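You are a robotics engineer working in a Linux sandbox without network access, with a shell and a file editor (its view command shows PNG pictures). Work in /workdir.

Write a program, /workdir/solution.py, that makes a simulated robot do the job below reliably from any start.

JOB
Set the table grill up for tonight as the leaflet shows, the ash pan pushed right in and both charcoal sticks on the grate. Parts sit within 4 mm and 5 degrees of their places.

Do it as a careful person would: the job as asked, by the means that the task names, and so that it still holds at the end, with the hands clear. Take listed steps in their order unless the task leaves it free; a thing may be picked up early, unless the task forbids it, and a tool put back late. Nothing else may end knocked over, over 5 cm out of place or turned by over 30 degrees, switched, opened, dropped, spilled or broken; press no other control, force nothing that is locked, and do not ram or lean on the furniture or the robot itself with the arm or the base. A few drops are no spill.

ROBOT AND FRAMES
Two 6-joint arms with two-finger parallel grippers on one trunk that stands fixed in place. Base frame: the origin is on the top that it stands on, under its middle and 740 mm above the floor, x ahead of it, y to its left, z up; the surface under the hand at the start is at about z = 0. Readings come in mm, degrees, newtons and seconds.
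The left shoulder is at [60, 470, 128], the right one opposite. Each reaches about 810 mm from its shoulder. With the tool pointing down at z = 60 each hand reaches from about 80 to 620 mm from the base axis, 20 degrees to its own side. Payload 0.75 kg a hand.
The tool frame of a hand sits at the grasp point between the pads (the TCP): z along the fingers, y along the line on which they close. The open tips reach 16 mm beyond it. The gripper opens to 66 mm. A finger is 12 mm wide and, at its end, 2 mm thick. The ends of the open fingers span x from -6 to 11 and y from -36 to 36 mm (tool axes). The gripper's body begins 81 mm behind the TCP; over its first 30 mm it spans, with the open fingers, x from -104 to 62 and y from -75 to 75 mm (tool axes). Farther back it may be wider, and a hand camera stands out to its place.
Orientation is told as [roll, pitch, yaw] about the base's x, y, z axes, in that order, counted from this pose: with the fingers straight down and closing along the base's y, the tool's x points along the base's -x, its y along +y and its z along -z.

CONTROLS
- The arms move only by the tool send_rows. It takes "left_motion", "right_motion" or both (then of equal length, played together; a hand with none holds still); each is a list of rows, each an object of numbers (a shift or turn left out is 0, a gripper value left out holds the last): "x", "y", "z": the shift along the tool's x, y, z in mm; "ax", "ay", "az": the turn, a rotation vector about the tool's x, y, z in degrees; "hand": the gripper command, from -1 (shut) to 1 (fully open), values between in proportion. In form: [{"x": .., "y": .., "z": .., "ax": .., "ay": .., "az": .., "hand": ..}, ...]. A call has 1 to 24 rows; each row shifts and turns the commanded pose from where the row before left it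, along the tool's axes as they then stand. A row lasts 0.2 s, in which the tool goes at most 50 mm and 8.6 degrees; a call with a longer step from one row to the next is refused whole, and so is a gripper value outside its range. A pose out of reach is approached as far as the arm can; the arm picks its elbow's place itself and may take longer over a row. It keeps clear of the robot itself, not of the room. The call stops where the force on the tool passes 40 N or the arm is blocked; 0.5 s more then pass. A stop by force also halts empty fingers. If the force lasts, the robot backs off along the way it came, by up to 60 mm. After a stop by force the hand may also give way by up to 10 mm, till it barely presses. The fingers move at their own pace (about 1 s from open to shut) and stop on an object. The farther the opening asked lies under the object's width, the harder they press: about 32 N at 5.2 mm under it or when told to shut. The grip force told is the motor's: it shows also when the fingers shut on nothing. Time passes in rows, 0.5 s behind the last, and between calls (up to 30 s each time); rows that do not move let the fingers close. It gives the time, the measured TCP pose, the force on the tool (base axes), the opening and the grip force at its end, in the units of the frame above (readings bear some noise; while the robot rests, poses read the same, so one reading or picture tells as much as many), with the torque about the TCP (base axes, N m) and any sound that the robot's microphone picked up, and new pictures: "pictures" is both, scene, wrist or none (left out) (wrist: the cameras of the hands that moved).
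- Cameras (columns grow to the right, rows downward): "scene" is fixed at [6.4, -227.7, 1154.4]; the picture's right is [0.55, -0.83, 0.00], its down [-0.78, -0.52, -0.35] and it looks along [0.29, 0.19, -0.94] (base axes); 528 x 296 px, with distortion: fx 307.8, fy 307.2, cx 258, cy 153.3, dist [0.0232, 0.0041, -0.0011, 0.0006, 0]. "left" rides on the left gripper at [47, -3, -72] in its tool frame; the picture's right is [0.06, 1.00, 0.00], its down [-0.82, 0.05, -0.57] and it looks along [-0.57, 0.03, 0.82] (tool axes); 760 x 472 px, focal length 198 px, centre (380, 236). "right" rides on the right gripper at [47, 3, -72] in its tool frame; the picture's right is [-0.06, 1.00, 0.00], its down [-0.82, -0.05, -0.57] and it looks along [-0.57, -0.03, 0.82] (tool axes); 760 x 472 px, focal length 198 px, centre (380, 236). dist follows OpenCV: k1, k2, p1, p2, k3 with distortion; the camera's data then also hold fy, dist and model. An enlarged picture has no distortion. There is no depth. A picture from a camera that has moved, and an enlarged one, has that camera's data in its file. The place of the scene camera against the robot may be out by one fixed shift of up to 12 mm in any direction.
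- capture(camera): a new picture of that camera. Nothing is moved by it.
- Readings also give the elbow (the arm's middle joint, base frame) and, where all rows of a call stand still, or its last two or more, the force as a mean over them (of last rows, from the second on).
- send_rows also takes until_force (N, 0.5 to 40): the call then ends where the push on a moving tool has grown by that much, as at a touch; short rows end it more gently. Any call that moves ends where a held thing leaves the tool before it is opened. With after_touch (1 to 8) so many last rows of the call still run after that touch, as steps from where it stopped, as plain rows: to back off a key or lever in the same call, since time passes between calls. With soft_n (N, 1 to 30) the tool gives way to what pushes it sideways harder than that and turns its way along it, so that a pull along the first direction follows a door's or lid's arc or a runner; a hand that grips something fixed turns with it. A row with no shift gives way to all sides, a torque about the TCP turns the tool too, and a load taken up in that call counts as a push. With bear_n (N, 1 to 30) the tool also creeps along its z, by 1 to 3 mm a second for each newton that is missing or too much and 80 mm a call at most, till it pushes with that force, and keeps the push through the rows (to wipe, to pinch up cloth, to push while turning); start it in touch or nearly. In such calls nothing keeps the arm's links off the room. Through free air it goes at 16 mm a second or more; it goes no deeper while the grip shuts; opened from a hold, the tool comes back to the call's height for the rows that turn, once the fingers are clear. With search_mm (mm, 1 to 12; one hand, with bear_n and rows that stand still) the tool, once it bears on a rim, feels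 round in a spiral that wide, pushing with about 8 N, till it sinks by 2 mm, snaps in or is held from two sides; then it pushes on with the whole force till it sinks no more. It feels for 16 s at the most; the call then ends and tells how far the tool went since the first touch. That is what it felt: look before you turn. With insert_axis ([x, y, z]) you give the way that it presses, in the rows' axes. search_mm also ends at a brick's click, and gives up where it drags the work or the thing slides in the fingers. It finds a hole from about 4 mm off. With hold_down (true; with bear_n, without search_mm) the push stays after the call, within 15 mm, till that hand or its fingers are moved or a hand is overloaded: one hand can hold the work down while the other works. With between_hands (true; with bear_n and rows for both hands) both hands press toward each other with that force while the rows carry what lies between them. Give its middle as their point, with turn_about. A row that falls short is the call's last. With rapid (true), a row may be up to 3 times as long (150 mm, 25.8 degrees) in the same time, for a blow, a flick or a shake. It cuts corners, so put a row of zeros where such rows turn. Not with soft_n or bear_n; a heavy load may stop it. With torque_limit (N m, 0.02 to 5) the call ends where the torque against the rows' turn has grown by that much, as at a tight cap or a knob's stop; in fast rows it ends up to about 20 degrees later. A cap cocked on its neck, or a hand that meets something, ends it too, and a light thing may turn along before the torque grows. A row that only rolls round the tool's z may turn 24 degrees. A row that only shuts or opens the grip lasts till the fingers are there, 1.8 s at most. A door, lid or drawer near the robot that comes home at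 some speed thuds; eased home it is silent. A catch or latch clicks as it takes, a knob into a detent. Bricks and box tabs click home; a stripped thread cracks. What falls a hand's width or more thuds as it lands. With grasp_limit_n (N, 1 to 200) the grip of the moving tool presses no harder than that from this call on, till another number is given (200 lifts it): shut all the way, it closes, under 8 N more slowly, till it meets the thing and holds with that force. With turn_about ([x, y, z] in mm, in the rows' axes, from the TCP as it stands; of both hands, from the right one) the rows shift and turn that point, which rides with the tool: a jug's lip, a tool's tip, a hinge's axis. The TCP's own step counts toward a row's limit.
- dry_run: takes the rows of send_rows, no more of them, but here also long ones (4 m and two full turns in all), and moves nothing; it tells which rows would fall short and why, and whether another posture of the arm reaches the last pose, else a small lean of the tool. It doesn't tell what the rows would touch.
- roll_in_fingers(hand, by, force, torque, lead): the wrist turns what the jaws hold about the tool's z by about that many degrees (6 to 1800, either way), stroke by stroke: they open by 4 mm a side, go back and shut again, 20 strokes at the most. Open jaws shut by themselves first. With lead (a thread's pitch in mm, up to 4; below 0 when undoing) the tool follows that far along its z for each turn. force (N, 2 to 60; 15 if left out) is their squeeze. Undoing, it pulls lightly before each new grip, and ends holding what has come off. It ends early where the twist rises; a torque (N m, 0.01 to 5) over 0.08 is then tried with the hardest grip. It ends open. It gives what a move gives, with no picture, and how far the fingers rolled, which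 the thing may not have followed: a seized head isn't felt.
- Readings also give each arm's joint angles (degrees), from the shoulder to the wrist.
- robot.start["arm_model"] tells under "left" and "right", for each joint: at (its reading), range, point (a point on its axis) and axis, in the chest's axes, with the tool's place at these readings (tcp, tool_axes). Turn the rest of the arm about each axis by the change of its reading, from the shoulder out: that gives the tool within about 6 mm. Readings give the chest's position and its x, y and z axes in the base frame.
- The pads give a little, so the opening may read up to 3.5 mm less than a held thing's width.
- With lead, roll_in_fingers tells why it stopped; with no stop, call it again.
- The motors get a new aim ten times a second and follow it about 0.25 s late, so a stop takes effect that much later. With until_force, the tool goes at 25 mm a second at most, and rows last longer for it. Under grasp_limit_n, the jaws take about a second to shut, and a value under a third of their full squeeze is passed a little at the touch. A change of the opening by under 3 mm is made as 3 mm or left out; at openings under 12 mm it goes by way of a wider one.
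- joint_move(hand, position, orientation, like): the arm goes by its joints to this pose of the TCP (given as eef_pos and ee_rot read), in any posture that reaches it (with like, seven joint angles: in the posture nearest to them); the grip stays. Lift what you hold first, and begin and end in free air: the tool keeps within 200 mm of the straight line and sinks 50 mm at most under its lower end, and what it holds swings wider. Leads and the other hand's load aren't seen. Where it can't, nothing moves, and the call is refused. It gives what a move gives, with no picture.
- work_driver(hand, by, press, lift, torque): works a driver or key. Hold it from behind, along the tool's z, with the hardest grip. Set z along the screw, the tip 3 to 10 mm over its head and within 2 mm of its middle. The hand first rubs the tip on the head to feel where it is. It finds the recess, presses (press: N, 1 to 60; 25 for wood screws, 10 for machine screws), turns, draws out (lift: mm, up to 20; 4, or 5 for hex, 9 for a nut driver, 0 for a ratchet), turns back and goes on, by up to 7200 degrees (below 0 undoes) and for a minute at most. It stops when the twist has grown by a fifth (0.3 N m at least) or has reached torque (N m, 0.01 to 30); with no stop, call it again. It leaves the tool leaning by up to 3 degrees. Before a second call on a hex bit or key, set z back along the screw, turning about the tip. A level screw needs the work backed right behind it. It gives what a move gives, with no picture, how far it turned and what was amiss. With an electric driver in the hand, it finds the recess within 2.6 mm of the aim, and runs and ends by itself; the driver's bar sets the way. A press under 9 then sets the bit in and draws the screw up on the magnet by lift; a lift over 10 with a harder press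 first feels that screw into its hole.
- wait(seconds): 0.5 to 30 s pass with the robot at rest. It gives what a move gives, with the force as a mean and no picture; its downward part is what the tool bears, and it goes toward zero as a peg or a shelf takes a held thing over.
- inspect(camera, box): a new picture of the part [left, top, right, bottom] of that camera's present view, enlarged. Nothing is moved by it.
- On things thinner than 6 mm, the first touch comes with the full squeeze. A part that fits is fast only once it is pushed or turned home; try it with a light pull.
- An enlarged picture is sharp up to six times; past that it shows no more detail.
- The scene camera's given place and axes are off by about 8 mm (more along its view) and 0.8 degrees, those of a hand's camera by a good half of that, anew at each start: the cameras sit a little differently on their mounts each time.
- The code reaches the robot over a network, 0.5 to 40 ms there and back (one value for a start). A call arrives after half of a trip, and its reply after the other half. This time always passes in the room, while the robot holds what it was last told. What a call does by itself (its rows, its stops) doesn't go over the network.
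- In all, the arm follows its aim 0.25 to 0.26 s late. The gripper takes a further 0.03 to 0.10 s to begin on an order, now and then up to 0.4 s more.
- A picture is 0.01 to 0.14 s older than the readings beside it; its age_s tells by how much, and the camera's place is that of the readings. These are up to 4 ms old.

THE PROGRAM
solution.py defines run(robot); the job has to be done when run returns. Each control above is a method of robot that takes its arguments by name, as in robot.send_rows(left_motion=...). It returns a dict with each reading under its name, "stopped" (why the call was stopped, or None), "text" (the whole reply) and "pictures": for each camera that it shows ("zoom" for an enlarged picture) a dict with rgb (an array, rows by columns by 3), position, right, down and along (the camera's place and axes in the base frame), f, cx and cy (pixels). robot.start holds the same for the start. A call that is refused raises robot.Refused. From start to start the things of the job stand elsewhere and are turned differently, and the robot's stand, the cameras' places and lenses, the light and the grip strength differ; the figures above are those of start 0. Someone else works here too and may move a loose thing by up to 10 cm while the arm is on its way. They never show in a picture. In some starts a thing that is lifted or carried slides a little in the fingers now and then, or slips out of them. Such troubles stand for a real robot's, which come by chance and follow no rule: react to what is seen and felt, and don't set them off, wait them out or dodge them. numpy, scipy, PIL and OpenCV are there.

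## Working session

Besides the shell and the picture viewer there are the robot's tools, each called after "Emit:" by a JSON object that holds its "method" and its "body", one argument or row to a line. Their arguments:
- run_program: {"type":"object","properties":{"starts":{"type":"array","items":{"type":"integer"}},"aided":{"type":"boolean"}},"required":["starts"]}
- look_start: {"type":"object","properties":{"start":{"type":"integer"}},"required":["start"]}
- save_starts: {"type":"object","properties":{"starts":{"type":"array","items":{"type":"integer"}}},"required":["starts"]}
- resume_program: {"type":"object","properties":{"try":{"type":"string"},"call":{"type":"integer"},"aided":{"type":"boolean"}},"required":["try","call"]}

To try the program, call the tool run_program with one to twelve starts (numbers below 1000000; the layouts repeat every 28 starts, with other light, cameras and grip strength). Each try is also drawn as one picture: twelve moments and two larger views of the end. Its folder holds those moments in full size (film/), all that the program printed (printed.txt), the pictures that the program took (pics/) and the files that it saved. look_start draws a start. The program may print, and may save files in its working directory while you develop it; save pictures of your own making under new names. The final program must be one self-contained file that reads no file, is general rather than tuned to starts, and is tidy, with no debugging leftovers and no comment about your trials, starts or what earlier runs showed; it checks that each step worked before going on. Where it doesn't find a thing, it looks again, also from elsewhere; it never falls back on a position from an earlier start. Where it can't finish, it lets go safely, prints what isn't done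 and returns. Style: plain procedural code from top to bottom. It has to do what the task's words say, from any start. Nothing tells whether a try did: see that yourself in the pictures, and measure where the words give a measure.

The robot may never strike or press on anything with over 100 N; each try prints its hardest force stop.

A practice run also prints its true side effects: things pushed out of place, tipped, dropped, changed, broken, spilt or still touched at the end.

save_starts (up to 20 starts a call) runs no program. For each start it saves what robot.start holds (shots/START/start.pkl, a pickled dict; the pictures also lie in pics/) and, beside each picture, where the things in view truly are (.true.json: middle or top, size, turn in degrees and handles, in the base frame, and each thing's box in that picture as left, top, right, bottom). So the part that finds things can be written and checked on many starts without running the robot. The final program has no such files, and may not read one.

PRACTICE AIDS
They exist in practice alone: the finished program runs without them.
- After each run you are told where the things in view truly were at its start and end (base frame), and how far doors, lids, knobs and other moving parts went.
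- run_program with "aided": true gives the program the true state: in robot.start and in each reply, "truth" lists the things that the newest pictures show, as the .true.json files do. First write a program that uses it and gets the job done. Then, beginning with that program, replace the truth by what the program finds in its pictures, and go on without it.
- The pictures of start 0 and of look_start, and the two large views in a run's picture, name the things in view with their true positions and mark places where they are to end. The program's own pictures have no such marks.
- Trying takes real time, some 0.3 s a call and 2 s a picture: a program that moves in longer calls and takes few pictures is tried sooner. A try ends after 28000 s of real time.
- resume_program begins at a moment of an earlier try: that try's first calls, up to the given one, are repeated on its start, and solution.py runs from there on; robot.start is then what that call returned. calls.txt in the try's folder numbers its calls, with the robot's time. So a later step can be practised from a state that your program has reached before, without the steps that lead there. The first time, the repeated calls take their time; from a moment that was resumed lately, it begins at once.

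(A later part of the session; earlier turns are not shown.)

View /tmp/m.png

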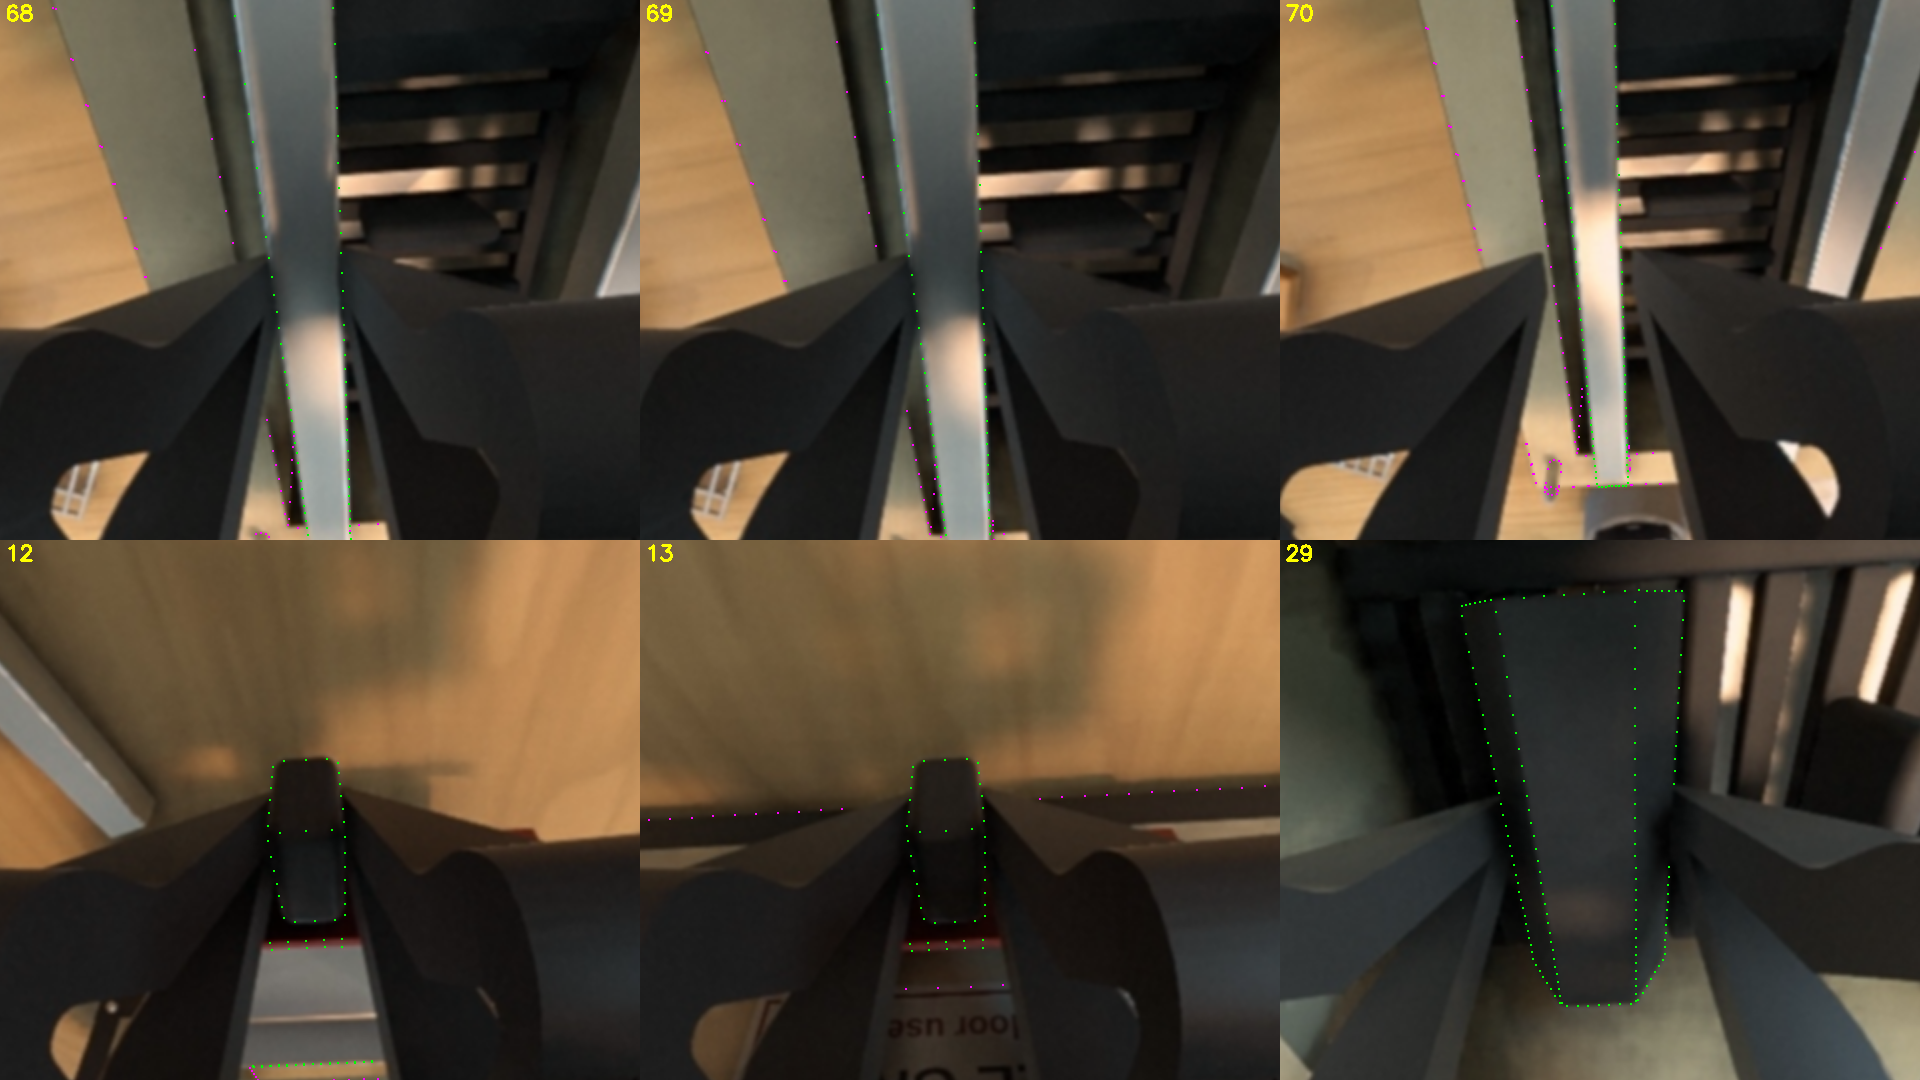

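```bash
cd /workdir; ls; wc -l src/*; cat mk.sh; cat dev/harness.py
```

```text
__pycache__
build.sh
dev
lst.py
mk.sh
pics
runs
shots
solution.py
src
start0
  102 src/00_head.py
  206 src/10_models.py
   72 src/20_arm.py
  170 src/30_vision.py
   99 src/35_search.py
  138 src/40_room.py
  112 src/50_motion.py
   78 src/60_look.py
  104 src/70_survey.py
  148 src/75_plan.py
  114 src/77_tow.py
  111 src/80_handle.py
   28 src/90_run.py
 1482 total
#!/bin/sh
# mk.sh -> solution.py with logging; mk.sh final -> the tidy file
cd /workdir; cat src/[0-9]*.py > dev/sol.py
if [ "$1" = final ]; then grep -v '#dev$' dev/sol.py > solution.py; else cat dev/sol.py dev/harness.py > solution.py; fi
echo 'def log(*a): pass' >> dev/sol.py
python3 -m py_compile solution.py

import pickle, time as _time
np.set_printoptions(precision=1, suppress=True, linewidth=200)
_LOG = {"n": 0, "calls": 0, "t": 0, "file": None}
def _packed(view):
    if "id" not in view["kept"]:
        _LOG["n"] += 1; view["kept"]["id"] = _LOG["n"]
    return view["kept"]["id"]
def log(*a):
    if _LOG["file"] is None: _LOG["file"] = open("log.txt", "w")
    if len(a) > 2 and isinstance(a[2], dict) and "match" in a[2]:
        tag, name, fit, T, view = a
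        rec = dict(tag=tag, name=name, fit=fit, prior=T, id=_packed(view), where=dict(WHERE), hand=view["hand"], camera=view["camera"], width=view["width"],
                   tool=tool_of(view["hand"]), read=view["read"], rgb=view["kept"].pop("png", None), f=view["f"], centre=view["centre"], truth=view["kept"].get("truth"))
        with open("fits.pkl", "ab") as f: pickle.dump(rec, f)
        a = (tag, name, "#%d" % rec["id"], "%.2f/%d" % (fit["match"], fit["count"]), step_between(np.eye(4), inv(T) @ fit["pose"]))
    print("%d t%.0f" % (_LOG["calls"], _LOG["t"]), *a, file=_LOG["file"], flush=True)
_note, _new_view, _run = note, new_view, run
def note(reply):
    _LOG["calls"] += 1; _LOG["t"] = reply.get("time", 0); _LOG["truth"] = reply.get("truth")
    if reply.get("stopped"): log("STOP", reply["stopped"], reply["text"][:300].replace("\n", " | "))
    return _note(reply)
def new_view(picture, camera, screens=()):
    view = _new_view(picture, camera, screens)
    view["kept"]["png"] = cv2.imencode(".jpg", picture["rgb"], [cv2.IMWRITE_JPEG_QUALITY, 97])[1]; view["kept"]["truth"] = _LOG.get("truth")
    return view
def run(robot):
    t0 = _time.process_time()
    try: _run(robot)
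    finally: log("cpu", _time.process_time() - t0)
```

```bash
cd /workdir; cat src/00_head* src/10_models* src/20_arm*
```

```text
"""Sets the table grill up: ash pan, fire grate, charcoal, rails, wind guard, rack.

All lengths are in mm and all angles in degrees. A pose is a 4 x 4 matrix in the base frame.
Every part has a model whose edges are fitted to the hand cameras' pictures; the hands are
guided by those fits, since the motors' readings alone are too coarse for the parts' clearances.
"""
import functools
import itertools

import cv2
import numpy as np
from scipy.optimize import least_squares
from scipy.spatial import ConvexHull
from scipy.spatial.transform import Rotation

RNG = np.random.default_rng(0)


class Trouble(Exception):
    """A step did not work; the caller looks again and tries anew."""


# ---------------------------------------------------------------- poses

def pose(position=(0, 0, 0), rotation=None):
    T = np.eye(4)
    T[:3, 3] = position
    if rotation is not None:
        T[:3, :3] = rotation
    return T


def shift(x=0.0, y=0.0, z=0.0):
    return pose((x, y, z))


def turn(axis, angle):
    """A turn about the x (0), y (1) or z (2) axis."""
    c, s = np.cos(np.radians(angle)), np.sin(np.radians(angle))
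    i, j = (axis + 1) % 3, (axis + 2) % 3
    T = np.eye(4)
    T[i, i], T[i, j], T[j, i], T[j, j] = c, -s, s, c
    return T


def on_table(x, y, yaw):
    return shift(x, y) @ turn(2, yaw)


def inv(T):
    return pose(-T[:3, :3].T @ T[:3, 3], T[:3, :3].T)


def apply(T, points):
    return np.asarray(points, float) @ T[:3, :3].T + T[:3, 3]


def yaw_of(T):
    return np.degrees(np.arctan2(T[1, 0], T[0, 0]))


def tilt_of(T):
    return np.degrees(np.arccos(np.clip(T[2, 2], -1, 1)))


def flat(T):
    return on_table(T[0, 3], T[1, 3], yaw_of(T))


def wrap(angle):
    return (angle + 180) % 360 - 180


def unit(v):
    return v / np.maximum(np.linalg.norm(v, axis=-1, keepdims=True), 1e-9)


def nudge(T, step):
    """T shifted by step[:3] and turned about its own origin by step[3:] (base axes)."""
    return pose(T[:3, 3] + step[:3], Rotation.from_rotvec(step[3:], degrees=True).as_matrix() @ T[:3, :3])


def step_between(A, B):
    """The step that nudges A to B."""
    return np.r_[B[:3, 3] - A[:3, 3], Rotation.from_matrix(B[:3, :3] @ A[:3, :3].T).as_rotvec(degrees=True)]


def apart(A, B):
    """Distance and angle between two poses."""
    step = step_between(A, B)
    return np.linalg.norm(step[:3]), np.linalg.norm(step[3:])


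def spread(T, shifts, turns, about=None):
    """Covariance of a step of T, for given deviations along and about the axes of the pose `about`."""
    about = pose(T[:3, 3]) if about is None else about
    J = np.zeros((6, 6))
    J[:3, :3] = J[3:, 3:] = about[:3, :3]
    J[:3, 3:] = np.radians(np.cross(about[:3, :3].T, T[:3, 3] - about[:3, 3]).T)
    return J @ np.diag(np.r_[np.ones(3) * shifts, np.ones(3) * turns] ** 2) @ J.T


# ---------------------------------------------------------------- models of the things

CLAY, DARK, RED, STEEL, WOOD, PAPER = range(6)
TINTS = np.array([(0.3, 0.37, 0.47), (-1.1, -0.95, -0.6), (-0.45, -1.05, -1.0), (-0.05, 0.12, 0.47),
                  (0.05, 0.05, 0.05), (-0.05, 0.2, 0.65)], np.float32)   # log of each stuff's colour over the table's


def solid(corners, stuff=DARK, rounded=False):
    """A convex solid. Of a rounded one, the edges between its facets show only as its outline."""
    corners = np.array(corners, float)
    planes = []
    for plane in ConvexHull(corners).equations:
        if all(np.abs(plane - other).max() > 1e-4 for other in planes):
            planes.append(plane)
    planes = np.array(planes)
    touching = np.abs(corners @ planes[:, :3].T + planes[:, 3]) < 1e-3
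    edges = []
    for a, b in itertools.combinations(range(len(planes)), 2):
        ends = corners[touching[:, a] & touching[:, b]]
        if len(ends) == 2:
            edges.append((ends[0], ends[1], planes[a, :3], planes[b, :3], rounded and planes[a, :3] @ planes[b, :3] > 0.6))
    return {"corners": corners, "planes": planes, "edges": edges, "stuff": stuff}


def corners_of(xs, ys, zs):
    return list(itertools.product(xs, ys, zs))


def box(xs, ys, zs, stuff=DARK):
    return solid(corners_of(xs, ys, zs), stuff)


def prism(outline, axis, ends, stuff=DARK, rounded=False):
    return solid([np.insert(np.array(p, float), axis, e) for p in outline for e in ends], stuff, rounded)


def rod(middle, radius, axis, ends, stuff=STEEL, facets=12):
    a = (np.arange(facets) + 0.5) * 2 * np.pi / facets
    return prism(np.c_[np.cos(a), np.sin(a)] * radius + middle, axis, ends, stuff, True)


def stack(solids):
    """The planes of several solids as one array: solid, face, equation."""
    planes = np.zeros((len(solids), max(len(s["planes"]) for s in solids), 4), np.float32)
    planes[:, :, 3] = -1e4
    for i, s in enumerate(solids):
        planes[i, :len(s["planes"])] = s["planes"]
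    return planes


def heights(planes, points):
    """How far each point lies outside each face: face, solid, point."""
    faces = planes.transpose(1, 0, 2)
    return faces[..., :3] @ points.T.astype(np.float32) + faces[..., 3:]


def hidden(planes, points, eye):
    """Which points have one of the solids between them and the eye."""
    near = heights(planes, points) + 0.05
    rate = heights(planes, eye[None]) + 0.05 - near
    with np.errstate(divide="ignore", invalid="ignore"):
        cut = -near / np.where(np.abs(rate) < 1e-6, 1e-6, rate)
    enter = np.where(rate <= -1e-6, cut, 0.002).max(0)
    leave = np.where(rate > -1e-6, cut, 1).min(0)
    return (np.minimum(leave, 1) > np.maximum(enter, 0.002)).any(0)


def edge_samples(solids, spacing):
    """Points on those edges of a union of solids that show as a line."""
    rows = []
    for s in solids:
        for a, b, n1, n2, soft in s["edges"]:
            length = np.linalg.norm(b - a)
            count = max(round(length / spacing), int(length > 1.5))
            rows += [np.r_[a + (b - a) * (k + 0.5) / count, (b - a) / length, n1, n2, soft, s["stuff"]] for k in range(count)]
    rows = np.array(rows)
    planes, stuff = stack(solids), np.array([s["stuff"] for s in solids])
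    u, v = rows[:, 6:9], np.cross(rows[:, 3:6], rows[:, 6:9])
    around = []
    for a in np.radians(np.arange(8) * 45 + 22.5):
        within = heights(planes, rows[:, :3] + 0.15 * (np.cos(a) * u + np.sin(a) * v)).max(0) < 0
        around.append(np.where(within, stuff[:, None], -1).max(0))
    around = np.array(around)
    filled = (around >= 0).sum(0)
    square = np.abs((rows[:, 6:9] * rows[:, 9:12]).sum(1)) < 0.1
    seam = (filled == 4) & square & (np.where(around < 0, 99, around).min(0) == around.max(0))
    rows = rows[(filled < 8) & ~seam]
    return rows[np.sort(np.unique(np.round(np.c_[rows[:, :3], np.abs(rows[:, 3:6])]), axis=0, return_index=True)[1])]


def shell(solids, spacing=14):
    """Solids with points along their edges, for telling how far two things are apart."""
    points = np.vstack([np.linspace(a, b, 2 + int(np.linalg.norm(b - a) / spacing)) for s in solids for a, b, *_ in s["edges"]])
    points = points[np.unique(np.round(points / 3), axis=0, return_index=True)[1]]
    middle = (points.min(0) + points.max(0)) / 2
    return {"planes": stack(solids), "points": points, "middle": middle, "radius": np.linalg.norm(points - middle, axis=1).max()}


def model(solids, rough, spacing):
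    """A thing as the cameras see it (solids) and as it is in the way (rough)."""
    return dict(shell(rough), sight=stack(solids), stuffs=np.array([s["stuff"] for s in solids]), edges=edge_samples(solids, spacing))


RIM, LEDGE, SLOT_FLOOR, NOTCH_FLOOR = 126, 59, 29, 118


def body_model():
    """The slot is in the -y wall, the pins stand on the +y wall."""
    rough = [box((-125, 125), (53, 75), (8, RIM), CLAY), box((-125, 125), (-75, -53), (LEDGE, RIM), CLAY),
             box((-125, 125), (-75, 53), (8, SLOT_FLOOR), CLAY)]
    fine = [box((-45, 45), (-75.3, -75), (71.5, 106), PAPER)]
    for s in (-1, 1):
        rough += [box((53 * s, 125 * s), (-75, 53), (SLOT_FLOOR, LEDGE), CLAY),
                  box((103 * s, 125 * s), (-53, 53), (LEDGE, NOTCH_FLOOR), CLAY),
                  box((117.3 * s, 125 * s), (-53, 53), (NOTCH_FLOOR, RIM), CLAY),
                  rod((108 * s, 64), 3, 2, (RIM, RIM + 15), facets=8)]
        rough += [box((103 * s, 117.3 * s), ys, (NOTCH_FLOOR, RIM), CLAY) for ys in ((-53, -45), (-29, 29), (45, 53))]
        fine += [box((110.9 * s, 125 * s), ys, (23, 109)) for ys in ((-75.5, -75), (75, 75.5))]
        for zs in ((8, 23), (109, RIM - 0.3)):
            fine += [box((-125.5, 125.5), (75 * s, 75.5 * s), zs), box((125 * s, 125.5 * s), (-75, 75), zs)]
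    return model(rough + fine, rough, 7)


def pan_model():
    """The knob is at -y; the front plate's back is at y = -45.5."""
    front = [box((-60, 60), (-48.5, -45.5), (0, 33.6), RED), box((-6.9, 6.9), (-75.5, -48.5), (5.3, 28.4))]

    def wall(low, high):
        return solid(corners_of(*low, [0]) + corners_of(*high, [22.3]), STEEL)
    tray = [box((-47, 47), (-42.6, 71.1), (0, 1), STEEL), wall(((-47.8, 47.8), (71.1, 71.9)), ((-50.3, 50.3), (73, 73.8))),
            wall(((-47.8, 47.8), (-43.4, -42.6)), ((-50.3, 50.3), (-45.5, -44.7)))]
    tray += [wall(((47 * s, 47.8 * s), (-42.6, 71.1)), ((49.5 * s, 50.3 * s), (-44.7, 73))) for s in (-1, 1)]
    return model(front + tray, front + [box((-50, 50), (-45.5, 74), (0, 22.3))], 4)


def grate_model():
    """Bars along y, a tab in the middle, and ribs that make a bed for a stick at x = -56 and x = 56."""
    raised = [box((-3.9, 3.9), (-19.8, 19.8), (7.4, 39))] + [box((x - 3.9, x + 3.9), (-42, 42), (7.4, 15.6)) for x in (-80, -32, 32, 80)]
    bars = [box((x - 3.9, x + 3.9), (-42.4, 42.4), (0, 7.4)) for x in range(-96, 97, 16)]
    frame = [box((-99.9, 99.9), (42.4 * s, 50 * s), (0, 7.4)) for s in (-1, 1)]
    return model(raised + bars + frame, raised + [box((-100, 100), (-50, 50), (0, 8))], 7)


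def stick_model():
    """A hexagonal stick along y."""
    a = np.radians(np.arange(6) * 60)
    stick = [prism(np.c_[18 * np.cos(a), 15.6 + 18 * np.sin(a)], 1, (-40, 40))]
    return model(stick, stick, 2.5)


def rail_model():
    rail = [box((-116, 116), (-7, 7), (0, 14), STEEL)]
    made = model(rail, rail, 4)
    ends = edge_samples(rail, 1.5)
    made["edges"] = np.vstack([made["edges"][np.abs(made["edges"][:, 3]) > 0.5], ends[np.abs(ends[:, 3]) < 0.5]])
    return made


def guard_model():
    """The long wall is at +y, the sleeves stand at y = 20.5."""
    walls = [box((-123.4, 123.4), (27.2, 30), (0, 60), RED)]
    for s in (-1, 1):
        walls += [prism([(27.2, 0), (27.2, 60), (1.5, 60), (-29.3, 30.5), (-29.3, 0)], 0, (120.6 * s, 123.4 * s), RED),
                  rod((108 * s, 20.6), 6.6, 2, (0, 30))]
    return model(walls, walls, 4)


def rack_model():
    """The origin is under the middle of the grid; the handle is at -y."""
    handle = [box((-8, 8), (-125.3, -77), (8.5, 24.3), WOOD), box((-5, 5), (-77, -57.5), (14.3, 17.2), STEEL)]
    grid = [rod((x, 17), 1.5, 1, (-57, 57), facets=8) for x in range(-96, 97, 12)]
    feet = []
    for s in (-1, 1):
        grid += [box((-97.5, 97.5), (53.7 * s, 57.5 * s), (13, 16.2), STEEL), box((-97, 97), (23.5 * s, 28.6 * s), (13, 16.2), STEEL)]
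        feet += [box((90 * s, 98 * s), (20 * t, 28 * t), (0, 13)) for t in (-1, 1)]
    return model(handle + grid, handle + feet + [box((-97.5, 97.5), (-57.5, 57.5), (15.5, 18.5))], 7)


def leaflet_model():
    """The sheet leans back on its stand and faces -y."""
    sheet = [prism([(-96.5, 0), (52, 265), (53, 264.5), (-95.5, 0)], 0, (-210, 210), PAPER)]
    return model(sheet, [prism([(-96.5, 0), (52, 265), (96.5, 0)], 0, (-210, 210))], 12)


def finger_solids(side, grown=0.0):
    """One finger in the tool frame, as it stands with the jaws shut."""
    def section(xs, ys, z):
        return corners_of((xs[0] - grown, xs[1] + grown), (side * (ys[0] - 0.3 * grown), side * (ys[1] + grown)), [z])
    return [solid(section((-3, 7), (0, 2.2), 16 + grown) + section((-25, 20), (6, 23), -46)),
            solid(section((-22, 19), (6, 21), -37) + section((-25, 28), (6.5, 23), -44)
                  + section((-25, 28), (6.5, 23), -54) + section((-19, 21), (6.5, 23), -62)),
            solid(section((-19, 21), (6.5, 23), -62) + section((-19, 21), (6.5, 23), -81))]


MODELS = {"body": body_model(), "pan": pan_model(), "grate": grate_model(), "stick": stick_model(),
          "rail": rail_model(), "guard": guard_model(), "rack": rack_model(), "leaflet": leaflet_model()}
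FINGERS = {side: dict(shell(finger_solids(side), 10), sight=stack(finger_solids(side, 1.2))) for side in (-1, 1)}
PALM = shell([box((-30, 26), (-75, 75), (-104, -81)), box((26, 62), (-12, 12), (-90, -68)),
              box((-32, 28), (-28, 28), (-225, -104)), box((-108, -32), (-23, 23), (-135, -94))], 22)
UPPER_LINK = shell([box((-25, 25), (-35, 35), (90, 270)), box((-25, 85), (-38, 38), (270, 335))], 45)
FORE_LINK = shell([box((-28, 28), (-35, 35), (0, 300))], 35)
ARM_BASE = shell([rod((0, 0), 128, 2, (0, 70)), rod((0, 0), 105, 2, (70, 120)), rod((0, 0), 70, 2, (120, 170)),
                  box((-210, 0), (-45, 45), (0, 70))], 40)
STAND = shell([rod((0, 0), 50, 2, (0, 110), facets=8), solid(corners_of((-28, 28), (-28, 28), [100]) + corners_of((-250, 10), (-45, 45), [900]))], 45)


# ---------------------------------------------------------------- the arms' geometry

HANDS = ("left", "right")
SIDE = {"left": 1, "right": -1}
OTHER = {"left": "right", "right": "left"}
DOWN = pose(rotation=np.diag([-1.0, 1.0, -1.0]))
LOWEST = np.array([-110, -85, 19, -130, 12, -170])
HIGHEST = np.array([140, 67, 168, 130, 123, 170])
UPPER_ARM, ELBOW_OFFSET, FOREARM, HAND_LENGTH = 300.0, 59.55, 300.0, 199.8


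def shoulder(hand):
    return np.array([60.0, 470.0 * SIDE[hand], 128.0])


def joint_frames(hand, q):
    """The frames behind the six joints, and the tool's."""
    s = -SIDE[hand]
    links = [pose(shoulder(hand)) @ turn(2, s * q[0]), turn(1, q[1]), shift(ELBOW_OFFSET, 0, UPPER_ARM) @ turn(1, q[2]),
             shift(z=FOREARM) @ turn(2, s * q[3]), turn(1, q[4]), turn(2, s * q[5]), shift(z=HAND_LENGTH)]
    return list(itertools.accumulate(links, np.matmul))


def tool_at(hand, q):
    return joint_frames(hand, q)[-1]


def jacobian(hand, q):
    """The step of the tool for one degree of each joint."""
    frames, s = joint_frames(hand, q), -SIDE[hand]
    axes = np.array([F[:3, 1] if k in (1, 2, 4) else s * F[:3, 2] for k, F in enumerate(frames[:6])])
    return np.c_[np.radians(np.cross(axes, [frames[6][:3, 3] - F[:3, 3] for F in frames[:6]])), axes].T


def postures(hand, T):
    """The joint angles for an array of tool poses, and which of them are within reach."""
    s = -SIDE[hand]
    x, y, z = np.moveaxis(T[..., :3, 3] - HAND_LENGTH * T[..., :3, 2] - shoulder(hand), -1, 0)
    upper, offset = np.hypot(UPPER_ARM, ELBOW_OFFSET), np.arctan2(ELBOW_OFFSET, UPPER_ARM)
    bend = np.arccos(np.clip((x * x + y * y + z * z - upper ** 2 - FOREARM ** 2) / (2 * upper * FOREARM), -1, 1))
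    waist, elbow = np.arctan2(y, x), bend + offset
    lift = np.arctan2(np.hypot(x, y), z) - offset - np.arctan2(FOREARM * np.sin(bend), upper + FOREARM * np.cos(bend))
    cw, sw, cp, sp = (f(a)[..., None] for a in (waist, lift + elbow) for f in (np.cos, np.sin))
    outward, across = cw * T[..., 0, :3] + sw * T[..., 1, :3], cw * T[..., 1, :3] - sw * T[..., 0, :3]
    under, along = cp * outward - sp * T[..., 2, :3], sp * outward + cp * T[..., 2, :3]
    q = np.degrees(np.stack([s * waist, lift, elbow, s * np.arctan2(across[..., 2], under[..., 2]),
                             np.arccos(np.clip(along[..., 2], -1, 1)), s * np.arctan2(along[..., 1], -along[..., 0])], -1))
    return q, ((q >= LOWEST) & (q <= HIGHEST)).all(-1)


def posture(hand, T):
    """The joint angles that put the tool at T, or None if it is out of reach."""
    q, reached = postures(hand, T)
    return q if reached else None


def strain(hand, ways):
    """How near the joints come to their limits along each way of tool poses; infinite if too near."""
    q = postures(hand, ways)[0]
    slack = (np.minimum(q - LOWEST, HIGHEST - q) / (10, 8, 6, 10, 3, 10)).min((-1, -2))
    smooth = np.abs(q - q[..., :1, :]).max((-1, -2)) < 120
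    return np.where((slack > 1) & smooth, 3 / np.maximum(slack, 1) ** 2, np.inf)


def camera_mount(hand):
    """The nominal pose of a hand's camera in its tool frame."""
    s = SIDE[hand]
    right, down = unit(np.array([0.0597 * s, 0.9982, 0])), np.array([-0.817, 0.0487 * s, -0.5745])
    along = unit(np.cross(right, down))
    return pose((47.5, -2.85 * s, -71.6), np.c_[right, np.cross(along, right), along])
```

```bash
cd /workdir; cat src/30_vision* src/35_search*
```

```text
# ---------------------------------------------------------------- fitting models to pictures

def new_view(picture, camera, screens=()):
    """A picture with its camera's pose and the (planes, pose) pairs that hide things from it."""
    return {"image": cv2.GaussianBlur(picture["rgb"].astype(np.float32), (0, 0), 0.8), "f": picture["f"],
            "centre": np.array([picture["cx"], picture["cy"]]) - 0.5, "camera": camera, "screens": list(screens), "kept": {}}


def project(view, points):
    """Pixels of points that are given in the camera's frame."""
    return points[..., :2] / np.maximum(points[..., 2:], 1.0) * view["f"] + view["centre"]


def sample(image, pixels):
    pixels = pixels.astype(np.float32)
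    return cv2.remap(image, pixels[..., 0], pixels[..., 1], cv2.INTER_LINEAR, borderMode=cv2.BORDER_REPLICATE)


def in_frame(view, points, border=3):
    size = np.array(view["image"].shape[1::-1])
    pixels = project(view, points)
    return (points[..., 2] > 10) & (pixels > border).all(-1) & (pixels < size - 1 - border).all(-1)


def in_sight(view, thing, T, points, candidates):
    """Which of the candidate points of a thing at T are in the picture, with nothing before them."""
    seen = candidates & in_frame(view, apply(inv(view["camera"]) @ T, points))
    for planes, place in [(thing["sight"], T)] + view["screens"]:
        if seen.any():
            seen[seen] = ~hidden(planes, apply(inv(place) @ T, points[seen]), apply(inv(place), view["camera"][:3, 3]))
    return seen


def facing_edges(view, thing, T):
    edges = thing["edges"]
    to_eye = apply(inv(T), view["camera"][:3, 3]) - edges[:, :3]
    first, second = (to_eye * edges[:, 6:9]).sum(1) > 0, (to_eye * edges[:, 9:12]).sum(1) > 0
    return np.where(edges[:, 12] > 0, first != second, first | second)


def visible_edges(view, thing, T):
    return thing["edges"][in_sight(view, thing, T, thing["edges"][:, :3], facing_edges(view, thing, T))]


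def edge_lines(view, T, edges):
    """Pixel and normal of each edge sample, and how a step of T moves it along that normal."""
    camera = view["camera"]
    points = apply(inv(camera) @ T, edges[:, :3])
    pixels = project(view, points)
    tangent = unit(project(view, apply(inv(camera) @ T, edges[:, :3] + 0.1 * edges[:, 3:6])) - pixels)
    normal = np.c_[-tangent[:, 1], tangent[:, 0]]
    slope = np.c_[normal, -(normal * points[:, :2]).sum(1) / points[:, 2]] * view["f"] / points[:, 2:] @ camera[:3, :3].T
    return pixels, normal, np.c_[slope, np.radians(np.cross(edges[:, :3] @ T[:3, :3].T, slope))]


def nearest_edges(view, pixels, normal, reach):
    """Offset along each normal to the likeliest line in the picture, and that line's weight."""
    steps = np.arange(-np.ceil(reach) - 1, np.ceil(reach) + 1.1, 0.5)
    across = pixels[:, None] + steps[:, None] * normal[:, None]
    along = np.c_[-normal[:, 1], normal[:, 0]][:, None]
    profile = sum(sample(view["image"], across + k * along) for k in (-1.5, 0, 1.5)) / 3
    change = np.linalg.norm(profile[:, 2:] - profile[:, :-2], axis=2)
    before, here, after, steps = change[:, :-2], change[:, 1:-1], change[:, 2:], steps[2:-2]
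    merit = ((here >= before) & (here > after) & (here > 3.5)) * np.sqrt(np.minimum(here, 40)) * np.exp(-0.5 * (steps / (0.6 * reach)) ** 2)
    best = np.arange(len(pixels)), merit.argmax(1)
    a, b, c = before[best], here[best], after[best]
    offset = steps[best[1]] + 0.5 * np.clip(0.5 * (a - c) / np.minimum(a - 2 * b + c, -1e-6), -0.5, 0.5)
    return offset, np.where(merit[best] > 0, np.minimum(b / 14, 1), 0)


def refine(thing, views, T, prior, covariance, reaches=(5, 4, 3, 2, 2)):
    """Pulls the model's edges onto the pictures' lines. Gives the pose, its covariance, the share
    of the visible edge samples that found a line, and their number."""
    stiffness = np.linalg.inv(covariance)
    for n, reach in enumerate(reaches):
        if n % 2 == 0:
            shown = [(view, edges) for view in views for edges in [visible_edges(view, thing, T)] if len(edges)]
        if not shown:
            return {"pose": T, "covariance": covariance, "match": 0.0, "count": 0}
        found = []
        for view, edges in shown:
            pixels, normal, slope = edge_lines(view, T, edges)
            found.append(np.c_[slope, np.transpose(nearest_edges(view, pixels, normal, reach))])
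        found = np.vstack(found)
        slope, offset, weight = found[:, :6], found[:, 6], found[:, 7]
        step = np.zeros(6)
        for k in range(6):
            robust = 0.5 * weight / (1 + ((offset - slope @ step) / max(0.7, 0.6 * reach * 0.7 ** k)) ** 2) ** 2
            information = slope.T @ (slope * robust[:, None]) + stiffness
            step = np.linalg.solve(information, slope.T @ (robust * offset) + stiffness @ step_between(T, prior))
        T = nudge(T, step)
    match = np.mean(np.minimum(2 * weight, 1) * np.exp(-0.5 * (offset - slope @ step) ** 2))
    return {"pose": T, "covariance": np.linalg.inv(information), "match": match, "count": len(offset)}


def line_distances(view):
    """For eight directions, each pixel's distance from the nearest line that runs that way."""
    if "distances" not in view["kept"]:
        dx, dy = cv2.Sobel(view["image"], -1, 1, 0) / 8, cv2.Sobel(view["image"], -1, 0, 1) / 8
        xx, xy, yy = (cv2.GaussianBlur((a * b).sum(2), (0, 0), 0.7) for a, b in ((dx, dx), (dx, dy), (dy, dy)))
        angle, strength = 0.5 * np.arctan2(2 * xy, xx - yy), np.sqrt(np.hypot(2 * xy, xx - yy))
        lines = cv2.Canny((40 * strength * np.cos(angle)).astype(np.int16), (40 * strength * np.sin(angle)).astype(np.int16),
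                          40 * 4, 40 * 7, L2gradient=True) > 0
        view["kept"]["distances"] = np.array([cv2.distanceTransform(
            (~(lines & (np.cos(2 * angle - k * np.pi / 4) > 0.75))).astype(np.uint8), cv2.DIST_L2, 3) for k in range(8)])
    return view["kept"]["distances"]


def overlap(view, rotations, positions, edges, blur):
    """For many poses at once, how well each edge sample lies on a line of its own direction."""
    to_camera = inv(view["camera"])
    rotations = (to_camera[:3, :3] @ rotations).transpose(0, 2, 1).astype(np.float32)
    points = edges[:, :3].astype(np.float32) @ rotations + apply(to_camera, positions)[:, None].astype(np.float32)
    ways = edges[:, 3:6].astype(np.float32) @ rotations
    tangent = ways[..., :2] * points[..., 2:] - points[..., :2] * ways[..., 2:]
    way = np.round(np.arctan2(tangent[..., 0], -tangent[..., 1]) * 8 / np.pi).astype(int) % 8
    inside = in_frame(view, points)
    pixels = np.round(project(view, points) * inside[..., None]).astype(int)
    return np.where(inside, np.exp(-0.5 * (line_distances(view)[way, pixels[..., 1], pixels[..., 0]] / blur) ** 2), 0.3)


def locate(thing, views, prior, covariance):
    """Finds a thing whose pose is only roughly known: tries many poses, then refines the best ones."""
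    fits = [refine(thing, views, prior, prior, covariance)]
    shown = [(view, edges[RNG.permutation(len(edges))[:160 // len(views)]])
             for view in views for edges in [visible_edges(view, thing, prior)] if len(edges) > 5]
    if not shown:
        return fits[0]
    root = np.linalg.cholesky(covariance)
    draws, scatter = RNG.normal(size=(1500, 6)) * 1.3, 0.4
    for blur in (7, 5, 3.5, 2.5):
        steps = draws @ root.T
        rotations = Rotation.from_rotvec(steps[:, 3:], degrees=True).as_matrix() @ prior[:3, :3]
        merit = np.hstack([overlap(view, rotations, prior[:3, 3] + steps[:, :3], edges, blur) for view, edges in shown]).mean(1)
        best = draws[np.argsort(0.002 * (draws ** 2).sum(1) - merit)[:50]]
        draws = np.vstack([best, np.repeat(best, 16, 0) + scatter * RNG.normal(size=(800, 6))])
        scatter *= 0.6
    tried = []
    for draw in best:
        if len(tried) < 3 and all(np.linalg.norm(draw - other) > 0.8 for other in tried):
            tried.append(draw)
            fits.append(refine(thing, views, nudge(prior, root @ draw), prior, covariance))
    return max(fits, key=lambda fit: fit["match"] * min(1, fit["count"] / 30)
               - 0.002 * np.sum(np.linalg.solve(root, step_between(prior, fit["pose"])) ** 2))


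def fingertip_model(width):
    """The outlines of the open fingers' ends, as their own camera sees them."""
    lines = (((8.13, 2.41, 15.43), (17.43, 22.89, -31.23), 0.04, 0.7, 24), ((6.76, -0.13, 16.08), (-2.95, -0.24, 15.64), 0.2, 0.8, 10),
             ((-1.93, -0.1, 14.93), (-25.69, 6.58, -49.48), 0.04, 0.9, 28))
    rows = []
    for side in (-1, 1):
        for a, b, first, last, count in lines:
            a, b = ((np.array(p) + (0, width / 2, 0)) * (1, side, 1) for p in (a, b))
            rows += [np.r_[a + t * (b - a), unit(b - a), 0, 0, -1, 0, 0, -1, 0, DARK] for t in np.linspace(first, last, count)]
    return {"edges": np.array(rows), "sight": stack([box((0, 1), (0, 1), (900, 901))])}


def fit_mount(hand, views):
    """Where a hand's camera truly sits in the tool frame, from where its pictures show the open fingers' tips."""
    nominal = camera_mount(hand)
    fit = locate(fingertip_model(views[0]["width"]), [dict(view, camera=nominal, screens=[]) for view in views],
                 np.eye(4), spread(np.eye(4), 4.5, 0.3, nominal))
    return inv(fit["pose"]) @ nominal


def finger_screens(tool, width):
    return [(FINGERS[side]["sight"], tool @ shift(y=side * width / 2)) for side in (-1, 1)]


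# ---------------------------------------------------------------- searching the table for a thing

CELL = 2.0
LEVELS = {"body": RIM, "pan": 18, "grate": 10, "stick": 18, "rail": 10, "guard": 30, "rack": 16}
TURNS = {"body": 180, "grate": 180, "stick": 180, "rail": 180}


def grid_over(area, level, cell):
    xs, ys = np.arange(area[0], area[1], cell) + cell / 2, np.arange(area[2], area[3], cell) + cell / 2
    return np.stack(np.broadcast_arrays(xs[None], ys[:, None], level), -1).astype(np.float32)


def unscreened(view, points):
    seen = in_frame(view, apply(inv(view["camera"]), points))
    for planes, place in view["screens"]:
        if seen.any():
            seen[seen] = ~hidden(planes, apply(inv(place), points[seen]), apply(inv(place), view["camera"][:3, 3]))
    return seen


def tints(view):
    """The picture's colours as logs over the colour of the table's wood."""
    if "tints" not in view["kept"]:
        logs = np.log(view["image"] + 4)
        table = grid_over((0, 650, -650, 550), 0, 12).reshape(-1, 3)
        shown = sample(logs, project(view, apply(inv(view["camera"]), table[unscreened(view, table)]))[None])[0]
        shown = shown[(shown[:, 0] - shown[:, 1] < 0.45) & (shown[:, 0] - shown[:, 2] > 0.3)]
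        view["kept"]["tints"] = logs - (np.median(shown, 0) if len(shown) > 20 else np.log([168, 139, 94])).astype(np.float32)
    return view["kept"]["tints"]


def traits(plan):
    """Of tints seen from above: how dark, pale grey and red each place is, and which way a line runs there."""
    def above(value, limit, width):
        return np.clip(0.5 + (value - limit) / width, 0, 1)
    red, green, blue = cv2.split(plan)
    grey, bright = above(blue - red, 0.27, 0.25), above((red + green + blue) / 3, -0.42, 0.35)
    dx, dy = cv2.Sobel(plan, -1, 1, 0) / 8, cv2.Sobel(plan, -1, 0, 1) / 8
    xx, xy, yy = (cv2.transform(a * b, np.ones((1, 3))) for a, b in ((dx, dx), (dx, dy), (dy, dy)))
    found = [grey * (1 - bright), grey * bright, above(red - green, 0.22, 0.25), (xx - yy) / (xx + yy + 0.01), 2 * xy / (xx + yy + 0.01)]
    return np.dstack([cv2.GaussianBlur(cv2.resize(trait, None, fx=0.5, fy=0.5, interpolation=cv2.INTER_AREA), (0, 0), 1.0) for trait in found])


def table_map(views, area, level):
    """The traits of the table at a level, merged over the views, and how well each place is seen."""
    points, coarse = grid_over(area, level, CELL), grid_over(area, level, 6 * CELL)
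    total, weights = 0, 0
    for view in views:
        merged = traits(sample(tints(view), project(view, apply(inv(view["camera"]), points))))
        ray = view["camera"][:3, 3] - coarse
        weight = ray[..., 2] ** 2 / (ray ** 2).sum(-1) ** 2 * 4e5 * unscreened(view, coarse.reshape(-1, 3)).reshape(coarse.shape[:2])
        weight = cv2.resize(cv2.erode(weight, np.ones((3, 3))), merged.shape[1::-1]).astype(np.float32)
        total, weights = total + merged * weight[..., None], weights + weight
    return total / (weights[..., None] + 0.03), weights


def top_view(thing, rest, level):
    """The tints of a resting thing as seen from above, and its outline."""
    reach = 4 * CELL * np.ceil((np.linalg.norm(apply(rest, thing["points"])[:, :2], axis=1).max() + 20) / (4 * CELL)) + CELL
    ground = grid_over((-reach, reach, -reach, reach), 0, CELL / 2)
    points = apply(inv(rest), ground.reshape(-1, 3))
    tops = np.zeros((len(thing["sight"]), len(points)), np.float32)
    for top, planes in zip(tops, thing["sight"]):
        rate = (planes[:, :3] @ rest[2, :3])[:, None]
        cut = -heights(planes[None], points)[:, 0] / np.where(np.abs(rate) < 1e-6, 1e-6, rate)
        upper, lower = np.where(rate > -1e-6, cut, 1e3).min(0), np.where(rate <= -1e-6, cut, -1e3).max(0)
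        top[:] = upper * (upper > lower) * (upper < level + 45)
    covered = tops.max(0) > 0
    shade = 0.006 * np.clip(level - tops.max(0), 0, 60)
    plan = ((TINTS[thing["stuffs"][tops.argmax(0)]] - shade[:, None]) * covered[:, None]).reshape(ground.shape)
    outline = cv2.dilate(covered.reshape(ground.shape[:2]).astype(np.float32), cv2.getStructuringElement(cv2.MORPH_ELLIPSE, (25, 25)))
    return cv2.resize(np.dstack([plan, outline]).astype(np.float32), None, fx=0.5, fy=0.5, interpolation=cv2.INTER_AREA)


def proposals(kind, table, area, rest, level, count):
    """The poses at which a thing's top view agrees best with a table map, with their agreement."""
    plan = top_view(MODELS[kind], rest, level)
    worth = np.array([1, 1, 1.5, 1, 1] if kind != "body" else [0.3, 0.3, 0.3, 1, 1], np.float32)
    table = table * worth
    layers, energy, scores = cv2.split(table), (table ** 2).sum(2), []
    yaws = np.arange(0, TURNS.get(kind, 360), 10 if kind == "stick" else 4)
    for yaw in yaws:
        turned = cv2.warpAffine(plan, cv2.getRotationMatrix2D(((len(plan) - 1) / 2,) * 2, -float(yaw), 1), plan.shape[:2])
        wanted = traits(np.ascontiguousarray(turned[..., :3])) * worth
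        window = cv2.resize(turned[..., 3], wanted.shape[:2], interpolation=cv2.INTER_AREA)
        agreement = sum(cv2.filter2D(layer, -1, wish, borderType=cv2.BORDER_CONSTANT)
                        for layer, wish in zip(layers, cv2.split(wanted)) if np.abs(wish).max() > 0.05)
        own = (wanted ** 2).sum()
        scores.append(agreement / np.sqrt(own * (cv2.filter2D(energy, -1, window, borderType=cv2.BORDER_CONSTANT) + 0.15 * own)))
    scores, places, found = np.array(scores), grid_over(area, 0, 2 * CELL), []
    for _ in range(count):
        k, row, column = np.unravel_index(scores.argmax(), scores.shape)
        found.append((scores[k, row, column], on_table(*places[row, column, :2], yaws[k]) @ rest))
        alike = np.abs(wrap((yaws - yaws[k]) * 360 / TURNS.get(kind, 360))) < 60
        near = np.linalg.norm(places - places[row, column], axis=2) < 22
        scores[alike[:, None, None] & near] = -1
    return found
```

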